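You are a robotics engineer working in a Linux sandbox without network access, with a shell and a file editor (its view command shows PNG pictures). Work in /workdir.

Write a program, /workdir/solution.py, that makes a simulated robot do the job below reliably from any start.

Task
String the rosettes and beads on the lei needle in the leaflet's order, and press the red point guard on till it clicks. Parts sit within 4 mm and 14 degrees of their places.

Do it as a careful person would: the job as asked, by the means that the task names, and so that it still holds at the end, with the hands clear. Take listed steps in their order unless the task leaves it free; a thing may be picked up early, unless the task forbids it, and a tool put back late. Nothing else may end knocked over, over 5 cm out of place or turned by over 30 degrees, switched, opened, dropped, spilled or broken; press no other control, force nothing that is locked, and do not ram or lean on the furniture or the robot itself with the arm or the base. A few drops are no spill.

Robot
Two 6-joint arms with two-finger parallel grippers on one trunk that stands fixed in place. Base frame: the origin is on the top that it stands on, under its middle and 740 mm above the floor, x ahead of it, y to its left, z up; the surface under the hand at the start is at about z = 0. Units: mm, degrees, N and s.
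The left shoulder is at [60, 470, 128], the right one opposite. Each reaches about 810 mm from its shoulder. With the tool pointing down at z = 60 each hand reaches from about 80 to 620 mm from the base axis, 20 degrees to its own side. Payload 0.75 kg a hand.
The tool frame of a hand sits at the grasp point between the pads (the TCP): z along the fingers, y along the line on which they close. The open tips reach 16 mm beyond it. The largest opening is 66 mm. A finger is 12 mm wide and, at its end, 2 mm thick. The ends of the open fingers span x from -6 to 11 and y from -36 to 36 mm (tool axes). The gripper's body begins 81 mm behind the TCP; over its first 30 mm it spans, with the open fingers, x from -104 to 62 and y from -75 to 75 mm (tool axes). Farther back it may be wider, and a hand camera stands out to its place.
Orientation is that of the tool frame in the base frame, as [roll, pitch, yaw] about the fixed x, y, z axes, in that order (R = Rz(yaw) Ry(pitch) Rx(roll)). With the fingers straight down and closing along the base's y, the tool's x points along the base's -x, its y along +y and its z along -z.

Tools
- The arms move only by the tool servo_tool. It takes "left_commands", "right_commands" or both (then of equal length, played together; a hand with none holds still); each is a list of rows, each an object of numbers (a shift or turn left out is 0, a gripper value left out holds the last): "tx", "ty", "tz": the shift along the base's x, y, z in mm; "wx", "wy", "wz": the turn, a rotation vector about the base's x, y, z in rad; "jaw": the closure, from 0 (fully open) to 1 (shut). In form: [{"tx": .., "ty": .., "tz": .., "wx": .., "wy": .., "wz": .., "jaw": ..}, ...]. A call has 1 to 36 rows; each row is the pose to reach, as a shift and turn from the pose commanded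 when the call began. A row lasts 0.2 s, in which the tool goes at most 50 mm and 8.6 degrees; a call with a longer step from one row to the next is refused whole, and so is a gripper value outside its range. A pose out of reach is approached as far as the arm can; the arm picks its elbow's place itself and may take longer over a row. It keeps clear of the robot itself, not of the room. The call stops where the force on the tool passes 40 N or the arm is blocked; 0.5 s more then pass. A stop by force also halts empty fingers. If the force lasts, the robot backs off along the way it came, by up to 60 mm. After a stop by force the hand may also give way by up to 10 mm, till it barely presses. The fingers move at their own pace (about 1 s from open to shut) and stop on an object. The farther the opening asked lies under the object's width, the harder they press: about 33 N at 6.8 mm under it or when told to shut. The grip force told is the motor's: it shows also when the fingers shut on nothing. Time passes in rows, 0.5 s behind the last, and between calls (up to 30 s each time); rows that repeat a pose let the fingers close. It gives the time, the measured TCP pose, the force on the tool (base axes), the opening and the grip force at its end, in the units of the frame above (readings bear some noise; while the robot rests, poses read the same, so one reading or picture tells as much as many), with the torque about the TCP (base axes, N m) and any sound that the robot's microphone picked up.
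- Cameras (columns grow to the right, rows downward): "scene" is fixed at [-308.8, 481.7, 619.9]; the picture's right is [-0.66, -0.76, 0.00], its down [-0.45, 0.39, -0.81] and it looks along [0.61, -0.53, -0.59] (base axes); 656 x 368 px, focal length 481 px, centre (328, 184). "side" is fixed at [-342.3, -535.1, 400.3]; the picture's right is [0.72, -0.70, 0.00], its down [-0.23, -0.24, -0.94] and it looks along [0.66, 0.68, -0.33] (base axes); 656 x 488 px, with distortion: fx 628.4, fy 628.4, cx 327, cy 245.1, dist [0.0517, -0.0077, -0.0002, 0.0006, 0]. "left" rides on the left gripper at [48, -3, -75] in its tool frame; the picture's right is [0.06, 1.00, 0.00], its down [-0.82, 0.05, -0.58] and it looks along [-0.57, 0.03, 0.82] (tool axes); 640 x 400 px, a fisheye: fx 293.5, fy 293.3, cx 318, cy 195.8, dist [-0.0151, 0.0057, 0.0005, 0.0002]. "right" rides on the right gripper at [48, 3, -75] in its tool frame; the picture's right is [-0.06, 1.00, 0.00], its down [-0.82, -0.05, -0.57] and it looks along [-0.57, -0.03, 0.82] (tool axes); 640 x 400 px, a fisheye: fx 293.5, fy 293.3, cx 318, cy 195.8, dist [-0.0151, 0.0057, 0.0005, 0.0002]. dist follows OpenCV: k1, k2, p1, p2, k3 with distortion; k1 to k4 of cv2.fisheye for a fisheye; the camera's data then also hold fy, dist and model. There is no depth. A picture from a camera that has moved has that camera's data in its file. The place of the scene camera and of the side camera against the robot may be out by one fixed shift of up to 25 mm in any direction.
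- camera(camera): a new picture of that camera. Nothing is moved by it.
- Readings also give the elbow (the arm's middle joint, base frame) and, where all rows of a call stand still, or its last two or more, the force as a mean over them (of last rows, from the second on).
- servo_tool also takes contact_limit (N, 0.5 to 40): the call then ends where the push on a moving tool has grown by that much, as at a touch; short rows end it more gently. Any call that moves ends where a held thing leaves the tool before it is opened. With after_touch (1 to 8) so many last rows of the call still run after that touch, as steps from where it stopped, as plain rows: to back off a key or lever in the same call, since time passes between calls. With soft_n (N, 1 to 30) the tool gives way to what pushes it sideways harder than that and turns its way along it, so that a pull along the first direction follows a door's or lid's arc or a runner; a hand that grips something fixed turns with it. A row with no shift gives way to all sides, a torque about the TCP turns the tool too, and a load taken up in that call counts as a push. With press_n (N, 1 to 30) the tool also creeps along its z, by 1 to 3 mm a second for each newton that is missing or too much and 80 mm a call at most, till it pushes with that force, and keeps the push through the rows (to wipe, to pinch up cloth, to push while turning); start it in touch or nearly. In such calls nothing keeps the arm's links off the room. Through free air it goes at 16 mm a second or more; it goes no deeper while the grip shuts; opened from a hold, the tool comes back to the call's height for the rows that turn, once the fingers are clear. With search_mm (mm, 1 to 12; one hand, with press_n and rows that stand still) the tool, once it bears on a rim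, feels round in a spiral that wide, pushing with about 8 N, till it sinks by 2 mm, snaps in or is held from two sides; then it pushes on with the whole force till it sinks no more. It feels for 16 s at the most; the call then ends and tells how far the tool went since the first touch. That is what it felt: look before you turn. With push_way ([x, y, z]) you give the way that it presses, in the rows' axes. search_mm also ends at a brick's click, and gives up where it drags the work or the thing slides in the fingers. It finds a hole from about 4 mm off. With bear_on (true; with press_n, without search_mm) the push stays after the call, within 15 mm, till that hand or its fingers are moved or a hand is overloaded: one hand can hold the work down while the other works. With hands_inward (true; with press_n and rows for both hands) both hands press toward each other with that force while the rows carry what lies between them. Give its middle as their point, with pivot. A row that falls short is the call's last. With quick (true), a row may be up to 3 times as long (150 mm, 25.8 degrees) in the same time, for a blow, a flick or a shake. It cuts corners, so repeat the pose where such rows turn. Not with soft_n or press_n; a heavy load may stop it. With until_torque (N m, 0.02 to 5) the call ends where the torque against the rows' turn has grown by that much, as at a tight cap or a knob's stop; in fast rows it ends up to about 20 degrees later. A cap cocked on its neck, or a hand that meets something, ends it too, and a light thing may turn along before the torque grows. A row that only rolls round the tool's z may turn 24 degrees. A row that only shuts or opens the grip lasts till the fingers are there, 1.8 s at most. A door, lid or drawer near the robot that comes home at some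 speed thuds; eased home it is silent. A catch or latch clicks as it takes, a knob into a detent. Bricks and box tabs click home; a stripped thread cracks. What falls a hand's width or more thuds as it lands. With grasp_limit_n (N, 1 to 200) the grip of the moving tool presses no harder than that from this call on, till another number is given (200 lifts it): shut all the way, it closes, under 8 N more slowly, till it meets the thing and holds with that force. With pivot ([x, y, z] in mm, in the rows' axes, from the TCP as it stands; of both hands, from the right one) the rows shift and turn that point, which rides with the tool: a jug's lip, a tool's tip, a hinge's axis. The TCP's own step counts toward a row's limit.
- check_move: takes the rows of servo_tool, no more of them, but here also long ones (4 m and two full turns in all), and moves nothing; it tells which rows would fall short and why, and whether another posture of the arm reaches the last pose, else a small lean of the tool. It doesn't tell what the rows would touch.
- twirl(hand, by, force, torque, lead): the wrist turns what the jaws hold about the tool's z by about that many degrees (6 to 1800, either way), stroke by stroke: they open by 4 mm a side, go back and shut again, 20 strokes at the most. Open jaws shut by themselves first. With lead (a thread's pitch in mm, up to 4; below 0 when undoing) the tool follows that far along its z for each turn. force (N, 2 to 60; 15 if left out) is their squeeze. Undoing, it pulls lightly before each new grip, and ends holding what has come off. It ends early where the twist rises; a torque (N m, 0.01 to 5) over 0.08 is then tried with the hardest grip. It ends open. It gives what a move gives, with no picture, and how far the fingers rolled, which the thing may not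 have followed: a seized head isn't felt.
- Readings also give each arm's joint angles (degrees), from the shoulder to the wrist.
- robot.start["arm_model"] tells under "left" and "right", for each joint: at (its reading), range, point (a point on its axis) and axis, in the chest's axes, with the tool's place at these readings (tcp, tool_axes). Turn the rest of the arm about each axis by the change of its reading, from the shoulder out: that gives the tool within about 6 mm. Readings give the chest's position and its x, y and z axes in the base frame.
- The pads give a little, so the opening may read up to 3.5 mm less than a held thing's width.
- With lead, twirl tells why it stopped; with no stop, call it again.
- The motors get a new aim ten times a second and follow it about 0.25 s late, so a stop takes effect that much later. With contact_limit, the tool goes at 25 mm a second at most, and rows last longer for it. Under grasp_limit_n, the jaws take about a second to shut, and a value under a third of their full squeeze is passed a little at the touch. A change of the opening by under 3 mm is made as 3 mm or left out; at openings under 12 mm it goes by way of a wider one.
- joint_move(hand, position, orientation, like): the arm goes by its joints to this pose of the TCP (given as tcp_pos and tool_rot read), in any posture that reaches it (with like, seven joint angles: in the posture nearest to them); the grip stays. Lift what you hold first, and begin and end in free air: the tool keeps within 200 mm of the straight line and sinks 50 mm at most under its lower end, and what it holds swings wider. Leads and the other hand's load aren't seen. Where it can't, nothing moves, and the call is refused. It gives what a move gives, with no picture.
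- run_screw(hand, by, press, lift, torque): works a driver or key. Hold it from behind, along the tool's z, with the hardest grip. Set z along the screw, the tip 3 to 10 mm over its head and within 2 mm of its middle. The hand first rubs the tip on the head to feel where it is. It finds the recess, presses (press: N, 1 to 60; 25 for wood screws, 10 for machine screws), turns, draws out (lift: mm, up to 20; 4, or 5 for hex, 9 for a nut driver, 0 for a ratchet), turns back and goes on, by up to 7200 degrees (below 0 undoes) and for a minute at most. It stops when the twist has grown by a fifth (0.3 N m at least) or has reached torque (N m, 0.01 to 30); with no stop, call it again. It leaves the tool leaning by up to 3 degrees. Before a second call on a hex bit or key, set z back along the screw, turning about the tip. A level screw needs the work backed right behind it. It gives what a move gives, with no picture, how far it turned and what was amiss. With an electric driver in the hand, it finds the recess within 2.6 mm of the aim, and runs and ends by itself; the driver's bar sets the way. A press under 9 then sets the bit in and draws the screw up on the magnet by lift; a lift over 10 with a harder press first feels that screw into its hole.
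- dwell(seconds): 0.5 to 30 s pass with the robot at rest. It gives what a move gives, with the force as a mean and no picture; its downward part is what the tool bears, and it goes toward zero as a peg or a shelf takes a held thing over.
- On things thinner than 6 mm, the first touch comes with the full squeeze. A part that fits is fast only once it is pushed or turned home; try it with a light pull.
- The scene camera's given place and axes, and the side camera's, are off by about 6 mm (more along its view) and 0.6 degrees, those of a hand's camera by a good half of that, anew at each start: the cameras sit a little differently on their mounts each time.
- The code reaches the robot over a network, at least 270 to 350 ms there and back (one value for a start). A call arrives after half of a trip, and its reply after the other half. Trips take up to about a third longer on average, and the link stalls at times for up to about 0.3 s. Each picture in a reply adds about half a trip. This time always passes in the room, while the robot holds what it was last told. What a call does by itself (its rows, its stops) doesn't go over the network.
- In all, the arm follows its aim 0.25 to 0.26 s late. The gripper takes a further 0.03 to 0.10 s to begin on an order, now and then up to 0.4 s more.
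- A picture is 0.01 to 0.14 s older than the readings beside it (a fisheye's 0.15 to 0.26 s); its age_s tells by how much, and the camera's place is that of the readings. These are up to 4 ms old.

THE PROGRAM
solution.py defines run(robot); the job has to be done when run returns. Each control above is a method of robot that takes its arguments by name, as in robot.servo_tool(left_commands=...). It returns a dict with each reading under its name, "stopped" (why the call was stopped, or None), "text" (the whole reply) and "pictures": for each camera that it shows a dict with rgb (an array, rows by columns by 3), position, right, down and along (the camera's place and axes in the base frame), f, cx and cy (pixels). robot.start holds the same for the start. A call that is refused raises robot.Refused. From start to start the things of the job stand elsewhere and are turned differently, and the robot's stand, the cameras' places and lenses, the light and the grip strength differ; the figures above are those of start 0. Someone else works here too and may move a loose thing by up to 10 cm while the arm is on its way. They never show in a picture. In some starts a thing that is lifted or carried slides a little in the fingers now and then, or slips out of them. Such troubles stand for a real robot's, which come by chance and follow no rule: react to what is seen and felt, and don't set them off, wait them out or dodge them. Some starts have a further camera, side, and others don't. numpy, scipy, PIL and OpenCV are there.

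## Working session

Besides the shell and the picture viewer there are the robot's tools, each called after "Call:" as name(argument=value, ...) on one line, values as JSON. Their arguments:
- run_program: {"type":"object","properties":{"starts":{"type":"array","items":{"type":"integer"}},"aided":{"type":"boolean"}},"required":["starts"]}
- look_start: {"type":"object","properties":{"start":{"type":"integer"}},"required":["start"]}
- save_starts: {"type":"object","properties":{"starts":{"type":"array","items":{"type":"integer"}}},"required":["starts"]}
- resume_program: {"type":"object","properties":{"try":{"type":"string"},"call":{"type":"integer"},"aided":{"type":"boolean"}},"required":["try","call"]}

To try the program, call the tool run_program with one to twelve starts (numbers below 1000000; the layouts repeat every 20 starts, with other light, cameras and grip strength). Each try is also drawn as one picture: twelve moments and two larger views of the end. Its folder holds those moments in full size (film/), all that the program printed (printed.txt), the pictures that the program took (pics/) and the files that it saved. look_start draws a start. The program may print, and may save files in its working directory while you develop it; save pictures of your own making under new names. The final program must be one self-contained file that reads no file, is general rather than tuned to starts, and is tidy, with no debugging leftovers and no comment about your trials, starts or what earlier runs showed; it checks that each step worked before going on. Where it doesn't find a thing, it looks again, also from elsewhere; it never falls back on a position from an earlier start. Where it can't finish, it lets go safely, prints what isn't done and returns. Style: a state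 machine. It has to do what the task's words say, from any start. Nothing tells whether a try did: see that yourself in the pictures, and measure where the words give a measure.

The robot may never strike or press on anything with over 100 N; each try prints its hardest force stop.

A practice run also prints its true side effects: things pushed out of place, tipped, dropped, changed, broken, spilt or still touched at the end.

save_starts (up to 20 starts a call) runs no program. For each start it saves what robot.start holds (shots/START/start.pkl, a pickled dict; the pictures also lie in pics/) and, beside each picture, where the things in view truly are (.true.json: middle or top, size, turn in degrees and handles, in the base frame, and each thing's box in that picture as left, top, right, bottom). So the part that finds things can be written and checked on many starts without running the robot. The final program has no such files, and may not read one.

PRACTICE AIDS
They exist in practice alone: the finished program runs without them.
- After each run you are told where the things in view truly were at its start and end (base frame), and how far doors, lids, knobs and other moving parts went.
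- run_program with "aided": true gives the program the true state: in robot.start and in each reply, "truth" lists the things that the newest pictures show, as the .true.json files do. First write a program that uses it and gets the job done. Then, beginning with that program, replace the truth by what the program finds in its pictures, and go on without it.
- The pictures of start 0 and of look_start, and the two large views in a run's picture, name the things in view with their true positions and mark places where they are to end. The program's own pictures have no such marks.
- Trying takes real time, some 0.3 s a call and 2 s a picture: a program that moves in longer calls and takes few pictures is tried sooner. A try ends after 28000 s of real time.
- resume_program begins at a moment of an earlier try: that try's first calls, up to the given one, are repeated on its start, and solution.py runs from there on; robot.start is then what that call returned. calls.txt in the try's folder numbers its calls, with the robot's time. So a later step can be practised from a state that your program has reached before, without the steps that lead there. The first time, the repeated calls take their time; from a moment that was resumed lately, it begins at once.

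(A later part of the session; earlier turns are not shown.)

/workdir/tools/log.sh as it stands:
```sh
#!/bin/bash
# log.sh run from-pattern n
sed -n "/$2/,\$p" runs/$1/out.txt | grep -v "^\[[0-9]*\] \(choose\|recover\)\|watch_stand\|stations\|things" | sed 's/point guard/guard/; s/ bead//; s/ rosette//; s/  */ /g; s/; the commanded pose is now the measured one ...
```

Call:
run_program(starts=[39,44,56,59,64,79,49,67], aided=true)

```text
start 39: the program ran to its end; ended at 272 s after 133 calls; force stops 0; side effects: none; picture: runs/035_start39/film.png
truly, at the start (base frame, mm): large black bead middle [70.0, -5.0, 11.0], turned 55.0 degrees; blue rosette middle [180.0, 285.0, 21.0], turned -90.0 degrees; purple bead middle [182.0, -148.0, 16.0], turned 165.0 degrees; pink rosette middle [180.0, 125.0, 21.0], turned -90.0 degrees; green bead middle [204.0, -339.0, 7.0], turned -159.0 degrees; white rosette middle [180.0, 205.0, 21.0], turned -90.0 degrees; large black bead middle [312.0, -260.0, 20.0], turned -70.0 degrees; pink rosette middle [270.0, 205.0, 21.0], turned -90.0 degrees; purple bead middle [318.0, 30.0, 16.0], turned -64.0 degrees; white rosette middle [270.0, 285.0, 21.0], turned -90.0 degrees; green bead middle [307.0, -10.0, 16.0], turned -93.0 degrees; blue rosette middle [270.0, 125.0, 21.0], turned -90.0 degrees; point guard middle [374.0, 61.0, 16.0], turned 171.0 degrees; lei leaflet middle [516.0, 4.0, 133.0], turned -93.0 degrees; lei needle board middle [245.0, 0.0, 12.0], turned -90.0 degrees; needle stand middle [210.0, 0.0, 103.0], turned -90.0 degrees
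truly, at the end (base frame, mm): large black bead middle [209.0, 0.0, 46.0], turned -72.0 degrees; blue rosette middle [180.0, 285.0, 21.0], turned -90.0 degrees; purple bead middle [182.0, -148.0, 16.0], turned 165.0 degrees; pink rosette middle [180.0, 125.0, 21.0], turned -90.0 degrees; green bead middle [204.0, -339.0, 7.0], turned -159.0 degrees; white rosette middle [180.0, 205.0, 21.0], turned -90.0 degrees; large black bead middle [312.0, -260.0, 20.0], turned -70.0 degrees; pink rosette middle [270.0, 205.0, 21.0], turned -90.0 degrees; purple bead middle [318.0, 30.0, 16.0], turned -64.0 degrees; white rosette middle [270.0, 285.0, 21.0], turned -90.0 degrees; green bead middle [307.0, -10.0, 16.0], turned -93.0 degrees; blue rosette middle [270.0, 125.0, 21.0], turned -90.0 degrees; point guard middle [373.0, 62.0, 16.0], turned 163.0 degrees; teal t-shirt middle [465.0, -556.0, 28.0], its own corners (two of the hem, then the upper outer ends) [[402.0, -538.0, 2.0], [431.0, -625.0, 2.0], [461.0, -652.0, 1.0], [421.0, -474.0, 1.0]], the middle of its top edge [565.0, -577.0, 2.0], 20% lying open; folded teal t-shirt middle [90.0, -725.0, 31.0], turned -89.0 degrees; folded teal t-shirt middle [100.0, -721.0, 10.0], turned -91.0 degrees
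The lei is strung and the point guard has clicked on.

start 44: the program ran to its end; ended at 369 s after 193 calls; force stops 0; side effects: none; picture: runs/035_start44/film.png
truly, at the start (base frame, mm): large black bead middle [72.0, -231.0, 11.0], turned 55.0 degrees; blue rosette middle [180.0, 235.0, 21.0], turned -90.0 degrees; purple bead middle [296.0, -290.0, 16.0], turned 99.0 degrees; pink rosette middle [180.0, 75.0, 21.0], turned -90.0 degrees; green bead middle [102.0, -334.0, 7.0], turned 91.0 degrees; white rosette middle [180.0, 155.0, 21.0], turned -90.0 degrees; large black bead middle [117.0, -117.0, 20.0], turned 29.0 degrees; pink rosette middle [270.0, 155.0, 21.0], turned -90.0 degrees; purple bead middle [356.0, -267.0, 16.0], turned 179.0 degrees; white rosette middle [270.0, 235.0, 21.0], turned -90.0 degrees; green bead middle [326.0, -39.0, 16.0], turned 101.0 degrees; blue rosette middle [270.0, 75.0, 21.0], turned -90.0 degrees; point guard middle [311.0, -97.0, 16.0], turned 152.0 degrees; lei leaflet middle [498.0, -85.0, 133.0], turned -91.0 degrees; needle stand middle [210.0, -50.0, 103.0], turned -90.0 degrees; lei needle board middle [245.0, -50.0, 12.0], turned -90.0 degrees
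truly, at the end (base frame, mm): large black bead middle [72.0, -231.0, 11.0], turned 55.0 degrees; blue rosette middle [180.0, 235.0, 21.0], turned -90.0 degrees; purple bead middle [296.0, -290.0, 16.0], turned 99.0 degrees; pink rosette middle [180.0, 75.0, 21.0], turned -90.0 degrees; green bead middle [210.0, -50.0, 42.0], turned 150.0 degrees; white rosette middle [180.0, 155.0, 21.0], turned -90.0 degrees; large black bead middle [117.0, -117.0, 20.0], turned 29.0 degrees; pink rosette middle [270.0, 155.0, 21.0], turned -90.0 degrees; purple bead middle [356.0, -267.0, 16.0], turned 179.0 degrees; white rosette middle [270.0, 235.0, 21.0], turned -90.0 degrees; green bead middle [326.0, -39.0, 16.0], turned 101.0 degrees; blue rosette middle [270.0, 75.0, 21.0], turned -90.0 degrees; point guard middle [310.0, -98.0, 16.0], turned -133.0 degrees; teal t-shirt middle [465.0, -606.0, 28.0], its own corners (two of the hem, then the upper outer ends) [[402.0, -588.0, 2.0], [431.0, -675.0, 2.0], [461.0, -702.0, 1.0], [421.0, -524.0, 1.0]], the middle of its top edge [565.0, -627.0, 2.0], 20% lying open
The lei is strung and the point guard has clicked on.

start 56: the program ran to its end; ended at 341 s after 194 calls; force stops 0; side effects: none; picture: runs/035_start56/film.png
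truly, at the start (base frame, mm): large black bead middle [228.0, -161.0, 20.0], turned 131.0 degrees; blue rosette middle [180.0, 335.0, 21.0], turned -90.0 degrees; purple bead middle [227.0, -40.0, 16.0], turned -72.0 degrees; pink rosette middle [180.0, 175.0, 21.0], turned -90.0 degrees; green bead middle [-3.0, -270.0, 7.0], turned -154.0 degrees; white rosette middle [180.0, 255.0, 21.0], turned -90.0 degrees; large black bead middle [277.0, -212.0, 20.0], turned 46.0 degrees; pink rosette middle [270.0, 255.0, 21.0], turned -90.0 degrees; purple bead middle [358.0, -60.0, 16.0], turned 37.0 degrees; white rosette middle [270.0, 335.0, 21.0], turned -90.0 degrees; green bead middle [330.0, 104.0, 16.0], turned -166.0 degrees; blue rosette middle [270.0, 175.0, 21.0], turned -90.0 degrees; point guard middle [401.0, 155.0, 7.0], turned -4.0 degrees; lei leaflet middle [513.0, 13.0, 133.0], turned -91.0 degrees; lei needle board middle [245.0, 50.0, 12.0], turned -90.0 degrees; needle stand middle [210.0, 50.0, 103.0], turned -90.0 degrees
truly, at the end (base frame, mm): large black bead middle [228.0, -161.0, 20.0], turned 131.0 degrees; blue rosette middle [180.0, 335.0, 21.0], turned -90.0 degrees; purple bead middle [227.0, -40.0, 16.0], turned -72.0 degrees; pink rosette middle [180.0, 175.0, 21.0], turned -90.0 degrees; green bead middle [-3.0, -270.0, 7.0], turned -154.0 degrees; white rosette middle [180.0, 255.0, 21.0], turned -90.0 degrees; large black bead middle [277.0, -212.0, 20.0], turned 46.0 degrees; pink rosette middle [270.0, 255.0, 21.0], turned -90.0 degrees; purple bead middle [358.0, -60.0, 16.0], turned 37.0 degrees; white rosette middle [270.0, 335.0, 21.0], turned -90.0 degrees; green bead middle [330.0, 104.0, 16.0], turned -166.0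 degrees; blue rosette middle [270.0, 175.0, 21.0], turned -90.0 degrees; point guard middle [210.0, 50.0, 198.0], turned -19.0 degrees; teal t-shirt middle [465.0, -506.0, 28.0], its own corners (two of the hem, then the upper outer ends) [[402.0, -488.0, 2.0], [431.0, -575.0, 2.0], [461.0, -602.0, 1.0], [421.0, -424.0, 1.0]], the middle of its top edge [565.0, -527.0, 2.0], 20% lying open; folded teal t-shirt middle [90.0, -675.0, 31.0], turned -89.0 degrees; folded teal t-shirt middle [100.0, -671.0, 10.0], turned -91.0 degrees
The lei is strung and the point guard has clicked on.

start 59: the program ran to its end; ended at 325 s after 158 calls; force stops 0; side effects: none; picture: runs/035_start59/film.png
truly, at the start (base frame, mm): large black bead middle [70.0, -5.0, 11.0], turned 55.0 degrees; blue rosette middle [180.0, 285.0, 21.0], turned -90.0 degrees; purple bead middle [182.0, -148.0, 16.0], turned 165.0 degrees; pink rosette middle [180.0, 125.0, 21.0], turned -90.0 degrees; green bead middle [204.0, -339.0, 7.0], turned -159.0 degrees; white rosette middle [180.0, 205.0, 21.0], turned -90.0 degrees; large black bead middle [312.0, -260.0, 20.0], turned -70.0 degrees; pink rosette middle [270.0, 205.0, 21.0], turned -90.0 degrees; purple bead middle [318.0, 30.0, 16.0], turned -64.0 degrees; white rosette middle [270.0, 285.0, 21.0], turned -90.0 degrees; green bead middle [307.0, -10.0, 16.0], turned -93.0 degrees; blue rosette middle [270.0, 125.0, 21.0], turned -90.0 degrees; point guard middle [374.0, 61.0, 16.0], turned 171.0 degrees; lei leaflet middle [516.0, 4.0, 133.0], turned -93.0 degrees; lei needle board middle [245.0, 0.0, 12.0], turned -90.0 degrees; needle stand middle [210.0, 0.0, 103.0], turned -90.0 degrees
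truly, at the end (base frame, mm): large black bead middle [210.0, 1.0, 46.0], turned -113.0 degrees; blue rosette middle [180.0, 285.0, 21.0], turned -90.0 degrees; purple bead middle [182.0, -148.0, 16.0], turned 165.0 degrees; pink rosette middle [180.0, 125.0, 21.0], turned -90.0 degrees; green bead middle [204.0, -339.0, 7.0], turned -159.0 degrees; white rosette middle [180.0, 205.0, 21.0], turned -90.0 degrees; large black bead middle [312.0, -260.0, 20.0], turned -70.0 degrees; pink rosette middle [270.0, 205.0, 21.0], turned -90.0 degrees; purple bead middle [318.0, 30.0, 16.0], turned -64.0 degrees; white rosette middle [270.0, 285.0, 21.0], turned -90.0 degrees; green bead middle [307.0, -10.0, 16.0], turned -93.0 degrees; blue rosette middle [270.0, 125.0, 21.0], turned -90.0 degrees; point guard middle [373.0, 62.0, 16.0], turned 163.0 degrees; teal t-shirt middle [465.0, -556.0, 28.0], its own corners (two of the hem, then the upper outer ends) [[402.0, -538.0, 2.0], [431.0, -625.0, 2.0], [461.0, -652.0, 1.0], [421.0, -474.0, 1.0]], the middle of its top edge [565.0, -577.0, 2.0], 20% lying open; folded teal t-shirt middle [90.0, -725.0, 31.0], turned -89.0 degrees
The lei is strung and the point guard has clicked on.

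start 64: the program ran to its end; ended at 251 s after 128 calls; force stops 0; side effects: none; picture: runs/035_start64/film.png
truly, at the start (base frame, mm): large black bead middle [72.0, -231.0, 11.0], turned 55.0 degrees; blue rosette middle [180.0, 235.0, 21.0], turned -90.0 degrees; purple bead middle [296.0, -290.0, 16.0], turned 99.0 degrees; pink rosette middle [180.0, 75.0, 21.0], turned -90.0 degrees; green bead middle [102.0, -334.0, 7.0], turned 91.0 degrees; white rosette middle [180.0, 155.0, 21.0], turned -90.0 degrees; large black bead middle [117.0, -117.0, 20.0], turned 29.0 degrees; pink rosette middle [270.0, 155.0, 21.0], turned -90.0 degrees; purple bead middle [356.0, -267.0, 16.0], turned 179.0 degrees; white rosette middle [270.0, 235.0, 21.0], turned -90.0 degrees; green bead middle [326.0, -39.0, 16.0], turned 101.0 degrees; blue rosette middle [270.0, 75.0, 21.0], turned -90.0 degrees; point guard middle [311.0, -97.0, 16.0], turned 152.0 degrees; lei leaflet middle [498.0, -85.0, 133.0], turned -91.0 degrees; lei needle board middle [245.0, -50.0, 12.0], turned -90.0 degrees; needle stand middle [210.0, -50.0, 103.0], turned -90.0 degrees
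truly, at the end (base frame, mm): large black bead middle [72.0, -231.0, 11.0], turned 55.0 degrees; blue rosette middle [180.0, 235.0, 21.0], turned -90.0 degrees; purple bead middle [296.0, -290.0, 16.0], turned 99.0 degrees; pink rosette middle [180.0, 75.0, 21.0], turned -90.0 degrees; green bead middle [211.0, -50.0, 42.0], turned -81.0 degrees; white rosette middle [180.0, 155.0, 21.0], turned -90.0 degrees; large black bead middle [117.0, -117.0, 20.0], turned 29.0 degrees; pink rosette middle [270.0, 155.0, 21.0], turned -90.0 degrees; purple bead middle [356.0, -267.0, 16.0], turned 179.0 degrees; white rosette middle [270.0, 235.0, 21.0], turned -90.0 degrees; green bead middle [326.0, -39.0, 16.0], turned 101.0 degrees; blue rosette middle [270.0, 75.0, 21.0], turned -90.0 degrees; point guard middle [310.0, -98.0, 16.0], turned -133.0 degrees; teal t-shirt middle [465.0, -606.0, 28.0], its own corners (two of the hem, then the upper outer ends) [[402.0, -588.0, 2.0], [431.0, -675.0, 2.0], [461.0, -702.0, 1.0], [421.0, -524.0, 1.0]], the middle of its top edge [565.0, -627.0, 2.0], 20% lying open
The lei is strung and the point guard has clicked on.

start 79: the program ran to its end; ended at 319 s after 154 calls; force stops 0; side effects: none; picture: runs/035_start79/film.png
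truly, at the start (base frame, mm): large black bead middle [70.0, -5.0, 11.0], turned 55.0 degrees; blue rosette middle [180.0, 285.0, 21.0], turned -90.0 degrees; purple bead middle [182.0, -148.0, 16.0], turned 165.0 degrees; pink rosette middle [180.0, 125.0, 21.0], turned -90.0 degrees; green bead middle [204.0, -339.0, 7.0], turned -159.0 degrees; white rosette middle [180.0, 205.0, 21.0], turned -90.0 degrees; large black bead middle [312.0, -260.0, 20.0], turned -70.0 degrees; pink rosette middle [270.0, 205.0, 21.0], turned -90.0 degrees; purple bead middle [318.0, 30.0, 16.0], turned -64.0 degrees; white rosette middle [270.0, 285.0, 21.0], turned -90.0 degrees; green bead middle [307.0, -10.0, 16.0], turned -93.0 degrees; blue rosette middle [270.0, 125.0, 21.0], turned -90.0 degrees; point guard middle [374.0, 61.0, 16.0], turned 171.0 degrees; needle stand middle [210.0, 0.0, 103.0], turned -90.0 degrees; lei needle board middle [245.0, 0.0, 12.0], turned -90.0 degrees; lei leaflet middle [516.0, 4.0, 133.0], turned -93.0 degrees
truly, at the end (base frame, mm): large black bead middle [210.0, 0.0, 46.0], turned -118.0 degrees; blue rosette middle [180.0, 285.0, 21.0], turned -90.0 degrees; purple bead middle [182.0, -148.0, 16.0], turned 165.0 degrees; pink rosette middle [180.0, 125.0, 21.0], turned -90.0 degrees; green bead middle [204.0, -339.0, 7.0], turned -159.0 degrees; white rosette middle [180.0, 205.0, 21.0], turned -90.0 degrees; large black bead middle [312.0, -260.0, 20.0], turned -70.0 degrees; pink rosette middle [270.0, 205.0, 21.0], turned -90.0 degrees; purple bead middle [318.0, 30.0, 16.0], turned -64.0 degrees; white rosette middle [270.0, 285.0, 21.0], turned -90.0 degrees; green bead middle [307.0, -10.0, 16.0], turned -93.0 degrees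; blue rosette middle [270.0, 125.0, 21.0], turned -90.0 degrees; point guard middle [373.0, 62.0, 16.0], turned 163.0 degrees; teal t-shirt middle [465.0, -556.0, 28.0], its own corners (two of the hem, then the upper outer ends) [[402.0, -538.0, 2.0], [431.0, -625.0, 2.0], [461.0, -652.0, 1.0], [421.0, -474.0, 1.0]], the middle of its top edge [565.0, -577.0, 2.0], 20% lying open; folded teal t-shirt middle [90.0, -725.0, 31.0], turned -89.0 degrees
The lei is strung and the point guard has clicked on.

start 49: the program ran to its end; ended at 374 s after 198 calls; force stops 0; side effects: none; picture: runs/035_start49/film.png
truly, at the start (base frame, mm): large black bead middle [124.0, -108.0, 20.0], turned 38.0 degrees; blue rosette middle [180.0, 335.0, 21.0], turned -90.0 degrees; purple bead middle [171.0, -44.0, 16.0], turned -105.0 degrees; pink rosette middle [180.0, 175.0, 21.0], turned -90.0 degrees; green bead middle [127.0, -251.0, 16.0], turned 120.0 degrees; white rosette middle [180.0, 255.0, 21.0], turned -90.0 degrees; large black bead middle [228.0, -268.0, 20.0], turned -40.0 degrees; pink rosette middle [270.0, 255.0, 21.0], turned -90.0 degrees; purple bead middle [353.0, 64.0, 16.0], turned 119.0 degrees; white rosette middle [270.0, 335.0, 21.0], turned -90.0 degrees; green bead middle [291.0, 58.0, 16.0], turned -80.0 degrees; blue rosette middle [270.0, 175.0, 21.0], turned -90.0 degrees; point guard middle [389.0, -106.0, 7.0], turned -40.0 degrees; lei leaflet middle [524.0, 40.0, 133.0], turned -90.0 degrees; lei needle board middle [245.0, 50.0, 12.0], turned -90.0 degrees; needle stand middle [210.0, 50.0, 103.0], turned -90.0 degrees
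truly, at the end (base frame, mm): large black bead middle [124.0, -108.0, 20.0], turned 38.0 degrees; blue rosette middle [180.0, 335.0, 21.0], turned -90.0 degrees; purple bead middle [171.0, -44.0, 16.0], turned -105.0 degrees; pink rosette middle [180.0, 175.0, 21.0], turned -90.0 degrees; green bead middle [127.0, -251.0, 16.0], turned 120.0 degrees; white rosette middle [180.0, 255.0, 21.0], turned -90.0 degrees; large black bead middle [228.0, -268.0, 20.0], turned -40.0 degrees; pink rosette middle [270.0, 255.0, 21.0], turned -90.0 degrees; purple bead middle [353.0, 64.0, 16.0], turned 119.0 degrees; white rosette middle [270.0, 335.0, 21.0], turned -90.0 degrees; green bead middle [291.0, 58.0, 16.0], turned -80.0 degrees; blue rosette middle [270.0, 175.0, 21.0], turned -90.0 degrees; point guard middle [210.0, 50.0, 198.0], turned -69.0 degrees; teal t-shirt middle [465.0, -506.0, 28.0], its own corners (two of the hem, then the upper outer ends) [[402.0, -488.0, 2.0], [431.0, -575.0, 2.0], [461.0, -602.0, 1.0], [421.0, -424.0, 1.0]], the middle of its top edge [565.0, -527.0, 2.0], 20% lying open; folded teal t-shirt middle [90.0, -675.0, 31.0], turned -89.0 degrees; folded teal t-shirt middle [100.0, -671.0, 10.0], turned -91.0 degrees
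The lei is strung and the point guard has clicked on.

start 67: the program ran to its end; ended at 315 s after 173 calls; force stops 0; side effects: none; picture: runs/035_start67/film.png
truly, at the start (base frame, mm): large black bead middle [124.0, -216.0, 11.0], turned 55.0 degrees; blue rosette middle [230.0, 235.0, 21.0], turned -90.0 degrees; purple bead middle [180.0, 111.0, 16.0], turned -137.0 degrees; pink rosette middle [230.0, 75.0, 21.0], turned -90.0 degrees; green bead middle [149.0, -369.0, 9.0], turned -163.0 degrees; white rosette middle [230.0, 155.0, 21.0], turned -90.0 degrees; large black bead middle [110.0, -59.0, 11.0], turned 124.0 degrees; pink rosette middle [320.0, 155.0, 21.0], turned -90.0 degrees; purple bead middle [379.0, -160.0, 16.0], turned 103.0 degrees; white rosette middle [320.0, 235.0, 21.0], turned -90.0 degrees; green bead middle [373.0, 38.0, 16.0], turned 145.0 degrees; blue rosette middle [320.0, 75.0, 21.0], turned -90.0 degrees; point guard middle [334.0, -214.0, 16.0], turned 140.0 degrees; lei leaflet middle [556.0, 25.0, 133.0], turned -95.0 degrees; needle stand middle [260.0, -50.0, 103.0], turned -90.0 degrees; lei needle board middle [295.0, -50.0, 12.0], turned -90.0 degrees
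truly, at the end (base frame, mm): large black bead middle [124.0, -216.0, 11.0], turned 55.0 degrees; blue rosette middle [230.0, 235.0, 21.0], turned -90.0 degrees; purple bead middle [180.0, 111.0, 16.0], turned -137.0 degrees; pink rosette middle [230.0, 75.0, 21.0], turned -90.0 degrees; green bead middle [260.0, -50.0, 42.0], turned -73.0 degrees; white rosette middle [230.0, 155.0, 21.0], turned -90.0 degrees; large black bead middle [110.0, -59.0, 11.0], turned 124.0 degrees; pink rosette middle [320.0, 155.0, 21.0], turned -90.0 degrees; purple bead middle [379.0, -160.0, 16.0], turned 103.0 degrees; white rosette middle [320.0, 235.0, 21.0], turned -90.0 degrees; green bead middle [373.0, 38.0, 16.0], turned 145.0 degrees; blue rosette middle [320.0, 75.0, 21.0], turned -90.0 degrees; point guard middle [334.0, -214.0, 16.0], turned 140.0 degrees; teal t-shirt middle [515.0, -606.0, 28.0], its own corners (two of the hem, then the upper outer ends) [[452.0, -588.0, 2.0], [481.0, -675.0, 2.0], [511.0, -702.0, 1.0], [471.0, -524.0, 1.0]], the middle of its top edge [615.0, -627.0, 2.0], 20% lying open; folded teal t-shirt middle [140.0, -775.0, 31.0], turned -89.0 degrees
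The lei is strung and the point guard has clicked on.
```

```bash
cd /workdir; for n in 39 44 56 59 64 79 49 67; do echo "== $n"; tools/log.sh 035_start$n "inspect\|search" 40 | grep -v "check_hold\|on_needle\|take v\|lei is\|finish\|real time" | cut -c1-150; done
```

```text
== 39
[74] inspect 0 black right h150 l30 u30.0 [72 -8 10]
 inspect v[34, 35] black: NONE None
>>> Setback: the black is no longer where it was.
[82] inspect 0 black right h165 l30 u30.0 [88 -74 11]
 inspect v[36, 37] black: d[0.5 -0.5 1.3] tilt 3 fit 0.17 n[60, 60] m[1, 1] s0.98
 vet h165 l30 w40 True read-est [-2 6 4]
 lower 90-101 short 0.0 start [2 -3 40] lag 6>8 entry 0.56 after 1.58 end [-1.1 -1.1 -0.3] Fz 0.1 rot 1.2
 width 25.2 squeeze 22.6 held [0.11 0 9.28] wanted [0 0 10.53]
[108] thread 0 
 lower 110-125 short 0.0 start [2 -4 56] lag 0>3 entry 1.16 after 1.40 end [-1.2 -0.8 -0.1] Fz 0.9 rot 2.6
 call 128 heard thud stopped None w 40.2 F [0.2 -0.3 0.2] at [207.55 -7.88 196.54]
>>> The black is on the needle.
== 44
[73] search 0 
[104] inspect 0 green right h-158 l30 u30.0 [111 -332 7]
 inspect v[49, 50] green: d[1.5 0.9 -1.4] tilt 2 fit 0.27 n[60, 60] m[1, 1] s0.99 | err [10.9 3.2 -1.5] true [102 -334 7] tilt 0
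 vet h-172 l30 w31 False read-est [-6 -12 3]
 vet h-158 l30 w31 True read-est [-4 -13 3]
 lower 113-123 short 0.3 start [-1 1 39] lag 5>7 entry 0.75 after 1.16 end [1 0.6 0.3] Fz 7.4 rot 1.2
 width 16.4 squeeze 21.1 held [-1.66 0 13.34] wanted [-2.7 0 13.59]
 call 128 heard None stopped stopped in row 16 (right hand): the held thing left the tool w 0.0 F [-0.1 0.2 -0.6] at [221.82 -185.03 123.81]
>>> Setback: the right arm was stopped in row 16 (right hand): the held thing left the tool.
>>> The green has slipped out of the fingers.
[130] search 0 
[139] inspect 0 green right h172 l30 u30.0 [214 -182 15]
 inspect v[56, 57] green: d[2.4 0.4 2.1] tilt 3 fit 0.24 n[60, 60] m[1, 1] s0.99 | err [7.9 4.4 1] true [209 -186 16] tilt 0
 vet h-180 l30 w31 True read-est [-4 -14 1]
 lower 147-157 short 0.4 start [3 -0 32] lag -2>5 entry 1.25 after 1.25 end [-0.3 0.5 0.4] Fz -0.2 rot 1.3
 width 16.4 squeeze 21.5 held [-2.58 0 13.69] wanted [-2.7 0 13.59]
[163] thread 0 
 lower 165-184 short 0.2 start [2 -0 52] lag -4>1 entry 1.31 after 1.31 end [-0.5 0.3 0.2] Fz 0.7 rot 0.4
 call 187 heard thud stopped None w 31.4 F [0.9 2.2 0.9] at [207.62 -46.83 199.69]
>>> The green is on the needle.
== 56
[78] inspect 0 guard left h22 l30 u30.0 [398 158 8]
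 inspect v[36, 37] guard: d[-1.6 -1.8 -0.2] tilt 95 fit 0.25 n[60, 60] m[0, 0] s0.98 | err [-4.9 0.9 0.3] true [401 155 7] tilt 90
[82] inspect 0 guard left h-3 l15 uNone [396 156 7]
 inspect v[38, 39] guard: d[-0.1 0.8 1.2] tilt 91 fit 0.20 n[60, 60] m[0, 0] s0.99 | err [-5 1.7 1.5] true [401 155 7] tilt 90
 vet h-4 l15 w34 True read-est [1 -5 -0]
 lower 90-100 short 0.0 start [-4 1 37] lag 2>2 entry 0.27 after 0.42 end [-0.1 0.3 -0.7] Fz 0.5 rot 1.7
 width 20.4 squeeze 18.6 held [-0.41 0 11.6] wanted [-1.34 0 13.49]
[104] lay_down 0 
 lower 105-117 short 2.2 start [-1 4 46] lag -3>8 entry 0.94 after 0.94 end [-0.2 -0.1 2.2] Fz 14.9 rot 1.5
[120] inspect 0 guard left h-90 l-29 u58.0 [313 229 16]
 inspect v[41, 42] guard: d[1.7 0.3 2] tilt 89 fit 0.15 n[60, 60] m[0, 0] s0.97 | err [-3.7 2.1 2] true [318 227 16] tilt 90
 vet h-90 l-31 w27 True read-est [-0 -4 -4]
 lower 130-140 short 0.0 start [-3 -1 37] lag 3>2 entry 1.05 after 1.05 end [0.1 0.2 -0.1] Fz 0.2 rot 1.5
 width 13.2 squeeze 19.7 held [2.49 0 12.76] wanted [2.7 0 13.62]
[148] thread 0 
 lower 150-163 short 0.0 start [1 4 42] lag -3>2 entry 1.67 after 1.67 end [0.3 0 -0.3] Fz 1.1 rot 1.4
>>> The guard is on the needle.
[170] press 1 
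 press v[48, 49] guard: d[-0 1.2 1.6] tilt 1 fit 0.11 n[60, 60] m[0, 0] s0.97 | err [-4.1 2.2 1.6] true [210 50 199] tilt 0
 call 191 heard snap stopped None w 0.0 F [1.1 -1.9 18] at [205.96 51.76 226.05]
 lower 175-191 short 11.9 start [-1 -3 36] lag -9>17 entry 0.62 after 0.62 end [0 -0.6 11.9] Fz 18.0 rot 0.8
== 59
[74] inspect 0 black right h150 l30 u30.0 [72 -9 10]
 inspect v[34, 35] black: d[1.6 -1.2 0.1] tilt 2 fit 0.26 n[60, 59] m[1, 1] s0.98 | err [3.7 -5.1 -0.6] true [70 -5 11] tilt 180
 vet h150 l30 w40 True read-est [-1 6 4]
 OOR ["right hand out of reach, approached as far as the arm can: row 1 (row 1: the arm would meet the robot's body; short by 8.0 mm and 0.0 degrees)"
 lower 85-87 short None start [-0 -8 36] lag 1>0 entry -1.00 after -1.00 end [0.6 -4.4 26.9] Fz 0.5 rot 0.0
 width 40.2 squeeze 0.0 held None wanted [0 0 10.53]
>>> Setback: the right arm fell short of a pose.
[89] inspect 0 black right h142 l30 u30.0 [74 -10 10]
 inspect v[37, 38] black: d[-0.2 -0.1 -0.1] tilt 3 fit 0.29 n[60, 60] m[1, 1] s0.99 | err [3.5 -5.2 -0.6] true [70 -5 11] tilt 180
 vet h142 l30 w40 False read-est [-1 6 4]
 vet h135 l30 w40 False read-est [-0 5 4]
 vet h150 l30 w40 False read-est [-1 6 4]
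 vet h128 l30 w40 False read-est [-0 5 4]
 vet h135 l36 w40 False read-est [1 6 4]
 vet h128 l36 w40 False read-est [1 5 4]
[100] inspect 0 black left h150 l30 u30.0 [74 -10 10]
 inspect v[39, 40] black: d[0.3 0.7 -4] tilt 1 fit 0.27 n[48, 60] m[1, 1] s0.99 | err [3.9 -4.6 -4.6] true [70 -5 11] tilt 180
 vet h142 l30 w40 True read-est [6 10 -5]
 lower 111-124 short 0.0 start [0 4 23] lag -11>-1 entry 1.71 after 2.49 end [-0.3 0.1 -2.9] Fz -0.6 rot 0.3
 width 25.7 squeeze 24.5 held [1.48 -0 7.72] wanted [0 0 10.53]
[131] thread 0 
 lower 133-149 short 0.0 start [0 2 53] lag -3>2 entry 0.39 after 0.68 end [0.1 0.6 -0.7] Fz 1.4 rot 2.1
 call 152 heard thud stopped None w 39.8 F [0.1 -1 1] at [206.6 -2.41 191.58]
>>> The black is on the needle.
== 64
[73] inspect 0 green right h-172 l30 u30.0 [111 -329 10]
 OOR ["right hand out of reach, approached as far as the arm can: row 15 (row 15: the arm would meet the robot's body; short by 5.0 mm and 0.0 degrees
 inspect v[34, 35] green: d[1.4 -2.1 -3.3] tilt 3 fit 0.16 n[60, 60] m[1, 1] s0.98 | err [10.5 2.9 0] true [102 -334 7] tilt 0
 vet h-158 l30 w31 True read-est [-4 -13 3]
 lower 84-94 short 0.0 start [-1 -0 34] lag -1>-0 entry 0.45 after 0.45 end [-0 -0.2 -0.4] Fz 0.5 rot 0.3
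 width 16.3 squeeze 23.0 held [-3.08 0 12.12] wanted [-2.7 0 13.59]
[101] thread 0 
 lower 103-119 short 0.0 start [-0 -3 48] lag -9>-2 entry 0.29 after 0.85 end [0.5 -0.4 -0.1] Fz 1.7 rot 1.2
 call 122 heard thud stopped None w 31.4 F [0 1.1 0.6] at [209.27 -46.12 199.3]
>>> The green is on the needle.
== 79
[74] inspect 0 black right h150 l30 u30.0 [71 -8 10]
 inspect v[34, 35] black: d[1.8 -1.6 -1] tilt 1 fit 0.32 n[60, 56] m[1, 1] s0.98 | err [3.3 -4.9 -2.1] true [70 -5 11] tilt 180
 vet h150 l30 w40 True read-est [-1 6 5]
 OOR ["right hand out of reach, approached as far as the arm can: row 1 (row 1: the arm would meet the robot's body; short by 8.0 mm and 0.0 degrees)"
 lower 85-87 short None start [-1 -8 35] lag 1>0 entry -1.00 after -1.00 end [0.6 -3 27.1] Fz -0.4 rot 0.0
 width 40.0 squeeze 0.1 held None wanted [0 0 10.53]
>>> Setback: the right arm fell short of a pose.
[89] inspect 0 black right h142 l30 u30.0 [73 -10 9]
 inspect v[37, 38] black: d[-0 -0.3 0.3] tilt 3 fit 0.47 n[60, 60] m[1, 1] s0.98 | err [3.2 -5.2 -1.8] true [70 -5 11] tilt 180
 vet h142 l30 w40 False read-est [-1 6 5]
 vet h135 l30 w40 False read-est [-0 6 5]
 vet h150 l30 w40 False read-est [-1 6 5]
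 vet h128 l30 w40 False read-est [-0 6 4]
 vet h128 l36 w40 False read-est [1 6 5]
[99] inspect 0 black left h150 l30 u30.0 [73 -10 9]
 inspect v[39, 40] black: d[0.4 0.6 -0.8] tilt 0 fit 0.33 n[48, 60] m[1, 1] s0.97 | err [3.6 -4.6 -2.6] true [70 -5 11] tilt 180
 vet h142 l30 w40 True read-est [6 9 -5]
 lower 110-120 short 0.2 start [3 3 25] lag -9>3 entry 1.11 after 1.11 end [-0.3 -0.5 0.2] Fz 1.2 rot 0.7
 width 25.7 squeeze 20.0 held [-0.03 0 9.72] wanted [0 0 10.53]
[127] thread 0 
 lower 129-145 short 0.0 start [0 3 53] lag -3>-1 entry 0.51 after 0.76 end [-0 -0.1 -2.3] Fz 0.7 rot 2.2
 call 148 heard thud stopped None w 39.7 F [-0.5 -0.3 1.2] at [206.71 -4.33 194.14]
>>> The black is on the needle.
== 49
[75] inspect 0 guard right h0 l30 u30.0 [383 -107 5]
 inspect v[34, 35] guard: d[-0 -0.4 -3.5] tilt 94 fit 0.08 n[60, 60] m[0, 0] s0.98 | err [-5.9 -1.9 -5.4] true [389 -106 7] tilt 90
[82] inspect 0 guard right h141 l-30 uNone [383 -108 2]
 inspect v[36, 37] guard: d[2.1 -1.1 3] tilt 92 fit 0.40 n[60, 60] m[0, 0] s0.97 | err [-3.8 -3 -2.4] true [389 -106 7] tilt 90
 vet h140 l-30 w27 True read-est [0 6 3]
 lower 91-104 short 1.1 start [-5 -1 25] lag -9>8 entry 2.76 after 2.76 end [2.2 0.4 1.1] Fz 8.6 rot 1.8
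 width 13.2 squeeze 19.5 held [2.94 0 12.29] wanted [2.7 0 13.59]
[108] lay_down 0 
 lower 109-120 short 0.3 start [-1 -3 44] lag -6>5 entry 0.26 after 0.45 end [-0.3 0.4 0.3] Fz 1.4 rot 0.9
[124] inspect 0 guard right h-31 l-36 u58.0 [312 -93 16]
 inspect v[39, 40] guard: d[-2.8 2 -1.8] tilt 90 fit 0.26 n[60, 60] m[0, 0] s0.97 | err [-5.2 -0.5 -1.8] true [314 -91 16] tilt 90
 vet h-30 l-32 w27 True read-est [3 5 5]
 lower 133-143 short 0.0 start [-3 -5 37] lag 3>1 entry 1.48 after 1.48 end [-1.3 -0.2 -1] Fz 0.3 rot 2.7
 width 13.2 squeeze 20.4 held [2.44 0 12.44] wanted [2.7 0 13.63]
[151] thread 0 
 lower 153-166 short 0.2 start [-5 -2 46] lag 0>4 entry 1.02 after 1.02 end [0.2 0.2 0.2] Fz 1.3 rot 1.7
>>> The guard is on the needle.
[173] press 1 
 press v[46, 47] guard: d[-2.7 -0.8 -1.3] tilt 0 fit 0.15 n[60, 60] m[0, 0] s0.97 | err [-7.7 -2.1 -1.3] true [210 50 199] tilt 0
 call 195 heard snap stopped None w 0.0 F [2.2 -1.1 15.5] at [202.83 48.04 223.48]
 lower 180-195 short 12.3 start [-1 -1 38] lag -6>17 entry 1.02 after 1.02 end [0.5 0 12.3] Fz 15.5 rot 0.6
== 67
[72] inspect 0 green right h-158 l30 u30.0 [150 -367 8]
 inspect v[34, 35] green: d[1.8 0.3 0.7] tilt 52 fit 0.22 n[60, 60] m[1, 1] s0.98 | err [2.7 2.2 -0.1] true [149 -369 9] tilt 132
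 vet h-165 l30 w31 False read-est [0 -4 -0]
 vet h-165 l22 w31 False read-est [0 -4 -0]
 vet h-158 l30 w31 True read-est [1 -4 -0]
 lower 84-94 short 0.0 start [-2 1 39] lag 5>7 entry 0.78 after 0.78 end [0 -0.2 -0.8] Fz 0.8 rot 1.3
 width 16.6 squeeze 23.2 held [-1.09 -0 10.53] wanted [-1.3 0 12.09]
[97] lay_down 0 
 OOR ["right hand out of reach, approached as far as the arm can: row 2 (row 2: the arm would meet the robot's body; short by 10.0 mm and 0.0 degrees)
 OOR ["right hand out of reach, approached as far as the arm can: row 1 (row 1: the arm would meet the robot's body; short by 5.0 mm and 0.0 degrees)"
 OOR ["right hand out of reach, approached as far as the arm can: row 1 (row 1: the arm would meet the robot's body; short by 8.0 mm and 0.0 degrees)"
 OOR ["right hand out of reach, approached as far as the arm can: row 1 (row 1: the arm would meet the robot's body; short by 14.0 mm and 0.0 degrees)
 lower 103-115 short 1.5 start [4 2 51] lag 1>7 entry 0.75 after 0.75 end [0.7 0.4 1.5] Fz 16.3 rot 1.2
[118] inspect 0 green right h-79 l5 u58.0 [221 -332 18]
 inspect v[37, 38] green: d[-0.9 3.2 0.1] tilt 39 fit 0.39 n[60, 60] m[1, 1] s0.98 | err [0.3 3.6 0.1] true [220 -332 18] tilt 132
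 vet h-83 l19 w31 True read-est [2 -4 -0]
 lower 127-137 short 0.3 start [-1 -0 36] lag 2>4 entry 0.62 after 0.62 end [0.3 -0.2 0.3] Fz 0.6 rot 1.3
 width 16.6 squeeze 22.9 held [-0.6 -0 11.33] wanted [-0.33 0 12]
[143] thread 0 
 lower 147-165 short 0.0 start [0 3 54] lag -2>1 entry 0.86 after 0.76 end [0.5 -0.1 -0.4] Fz 1.7 rot 1.8
 call 168 heard thud stopped None w 31.5 F [0.3 -0.2 0.6] at [257.95 -57.33 191.72]
>>> The green is on the needle.
```

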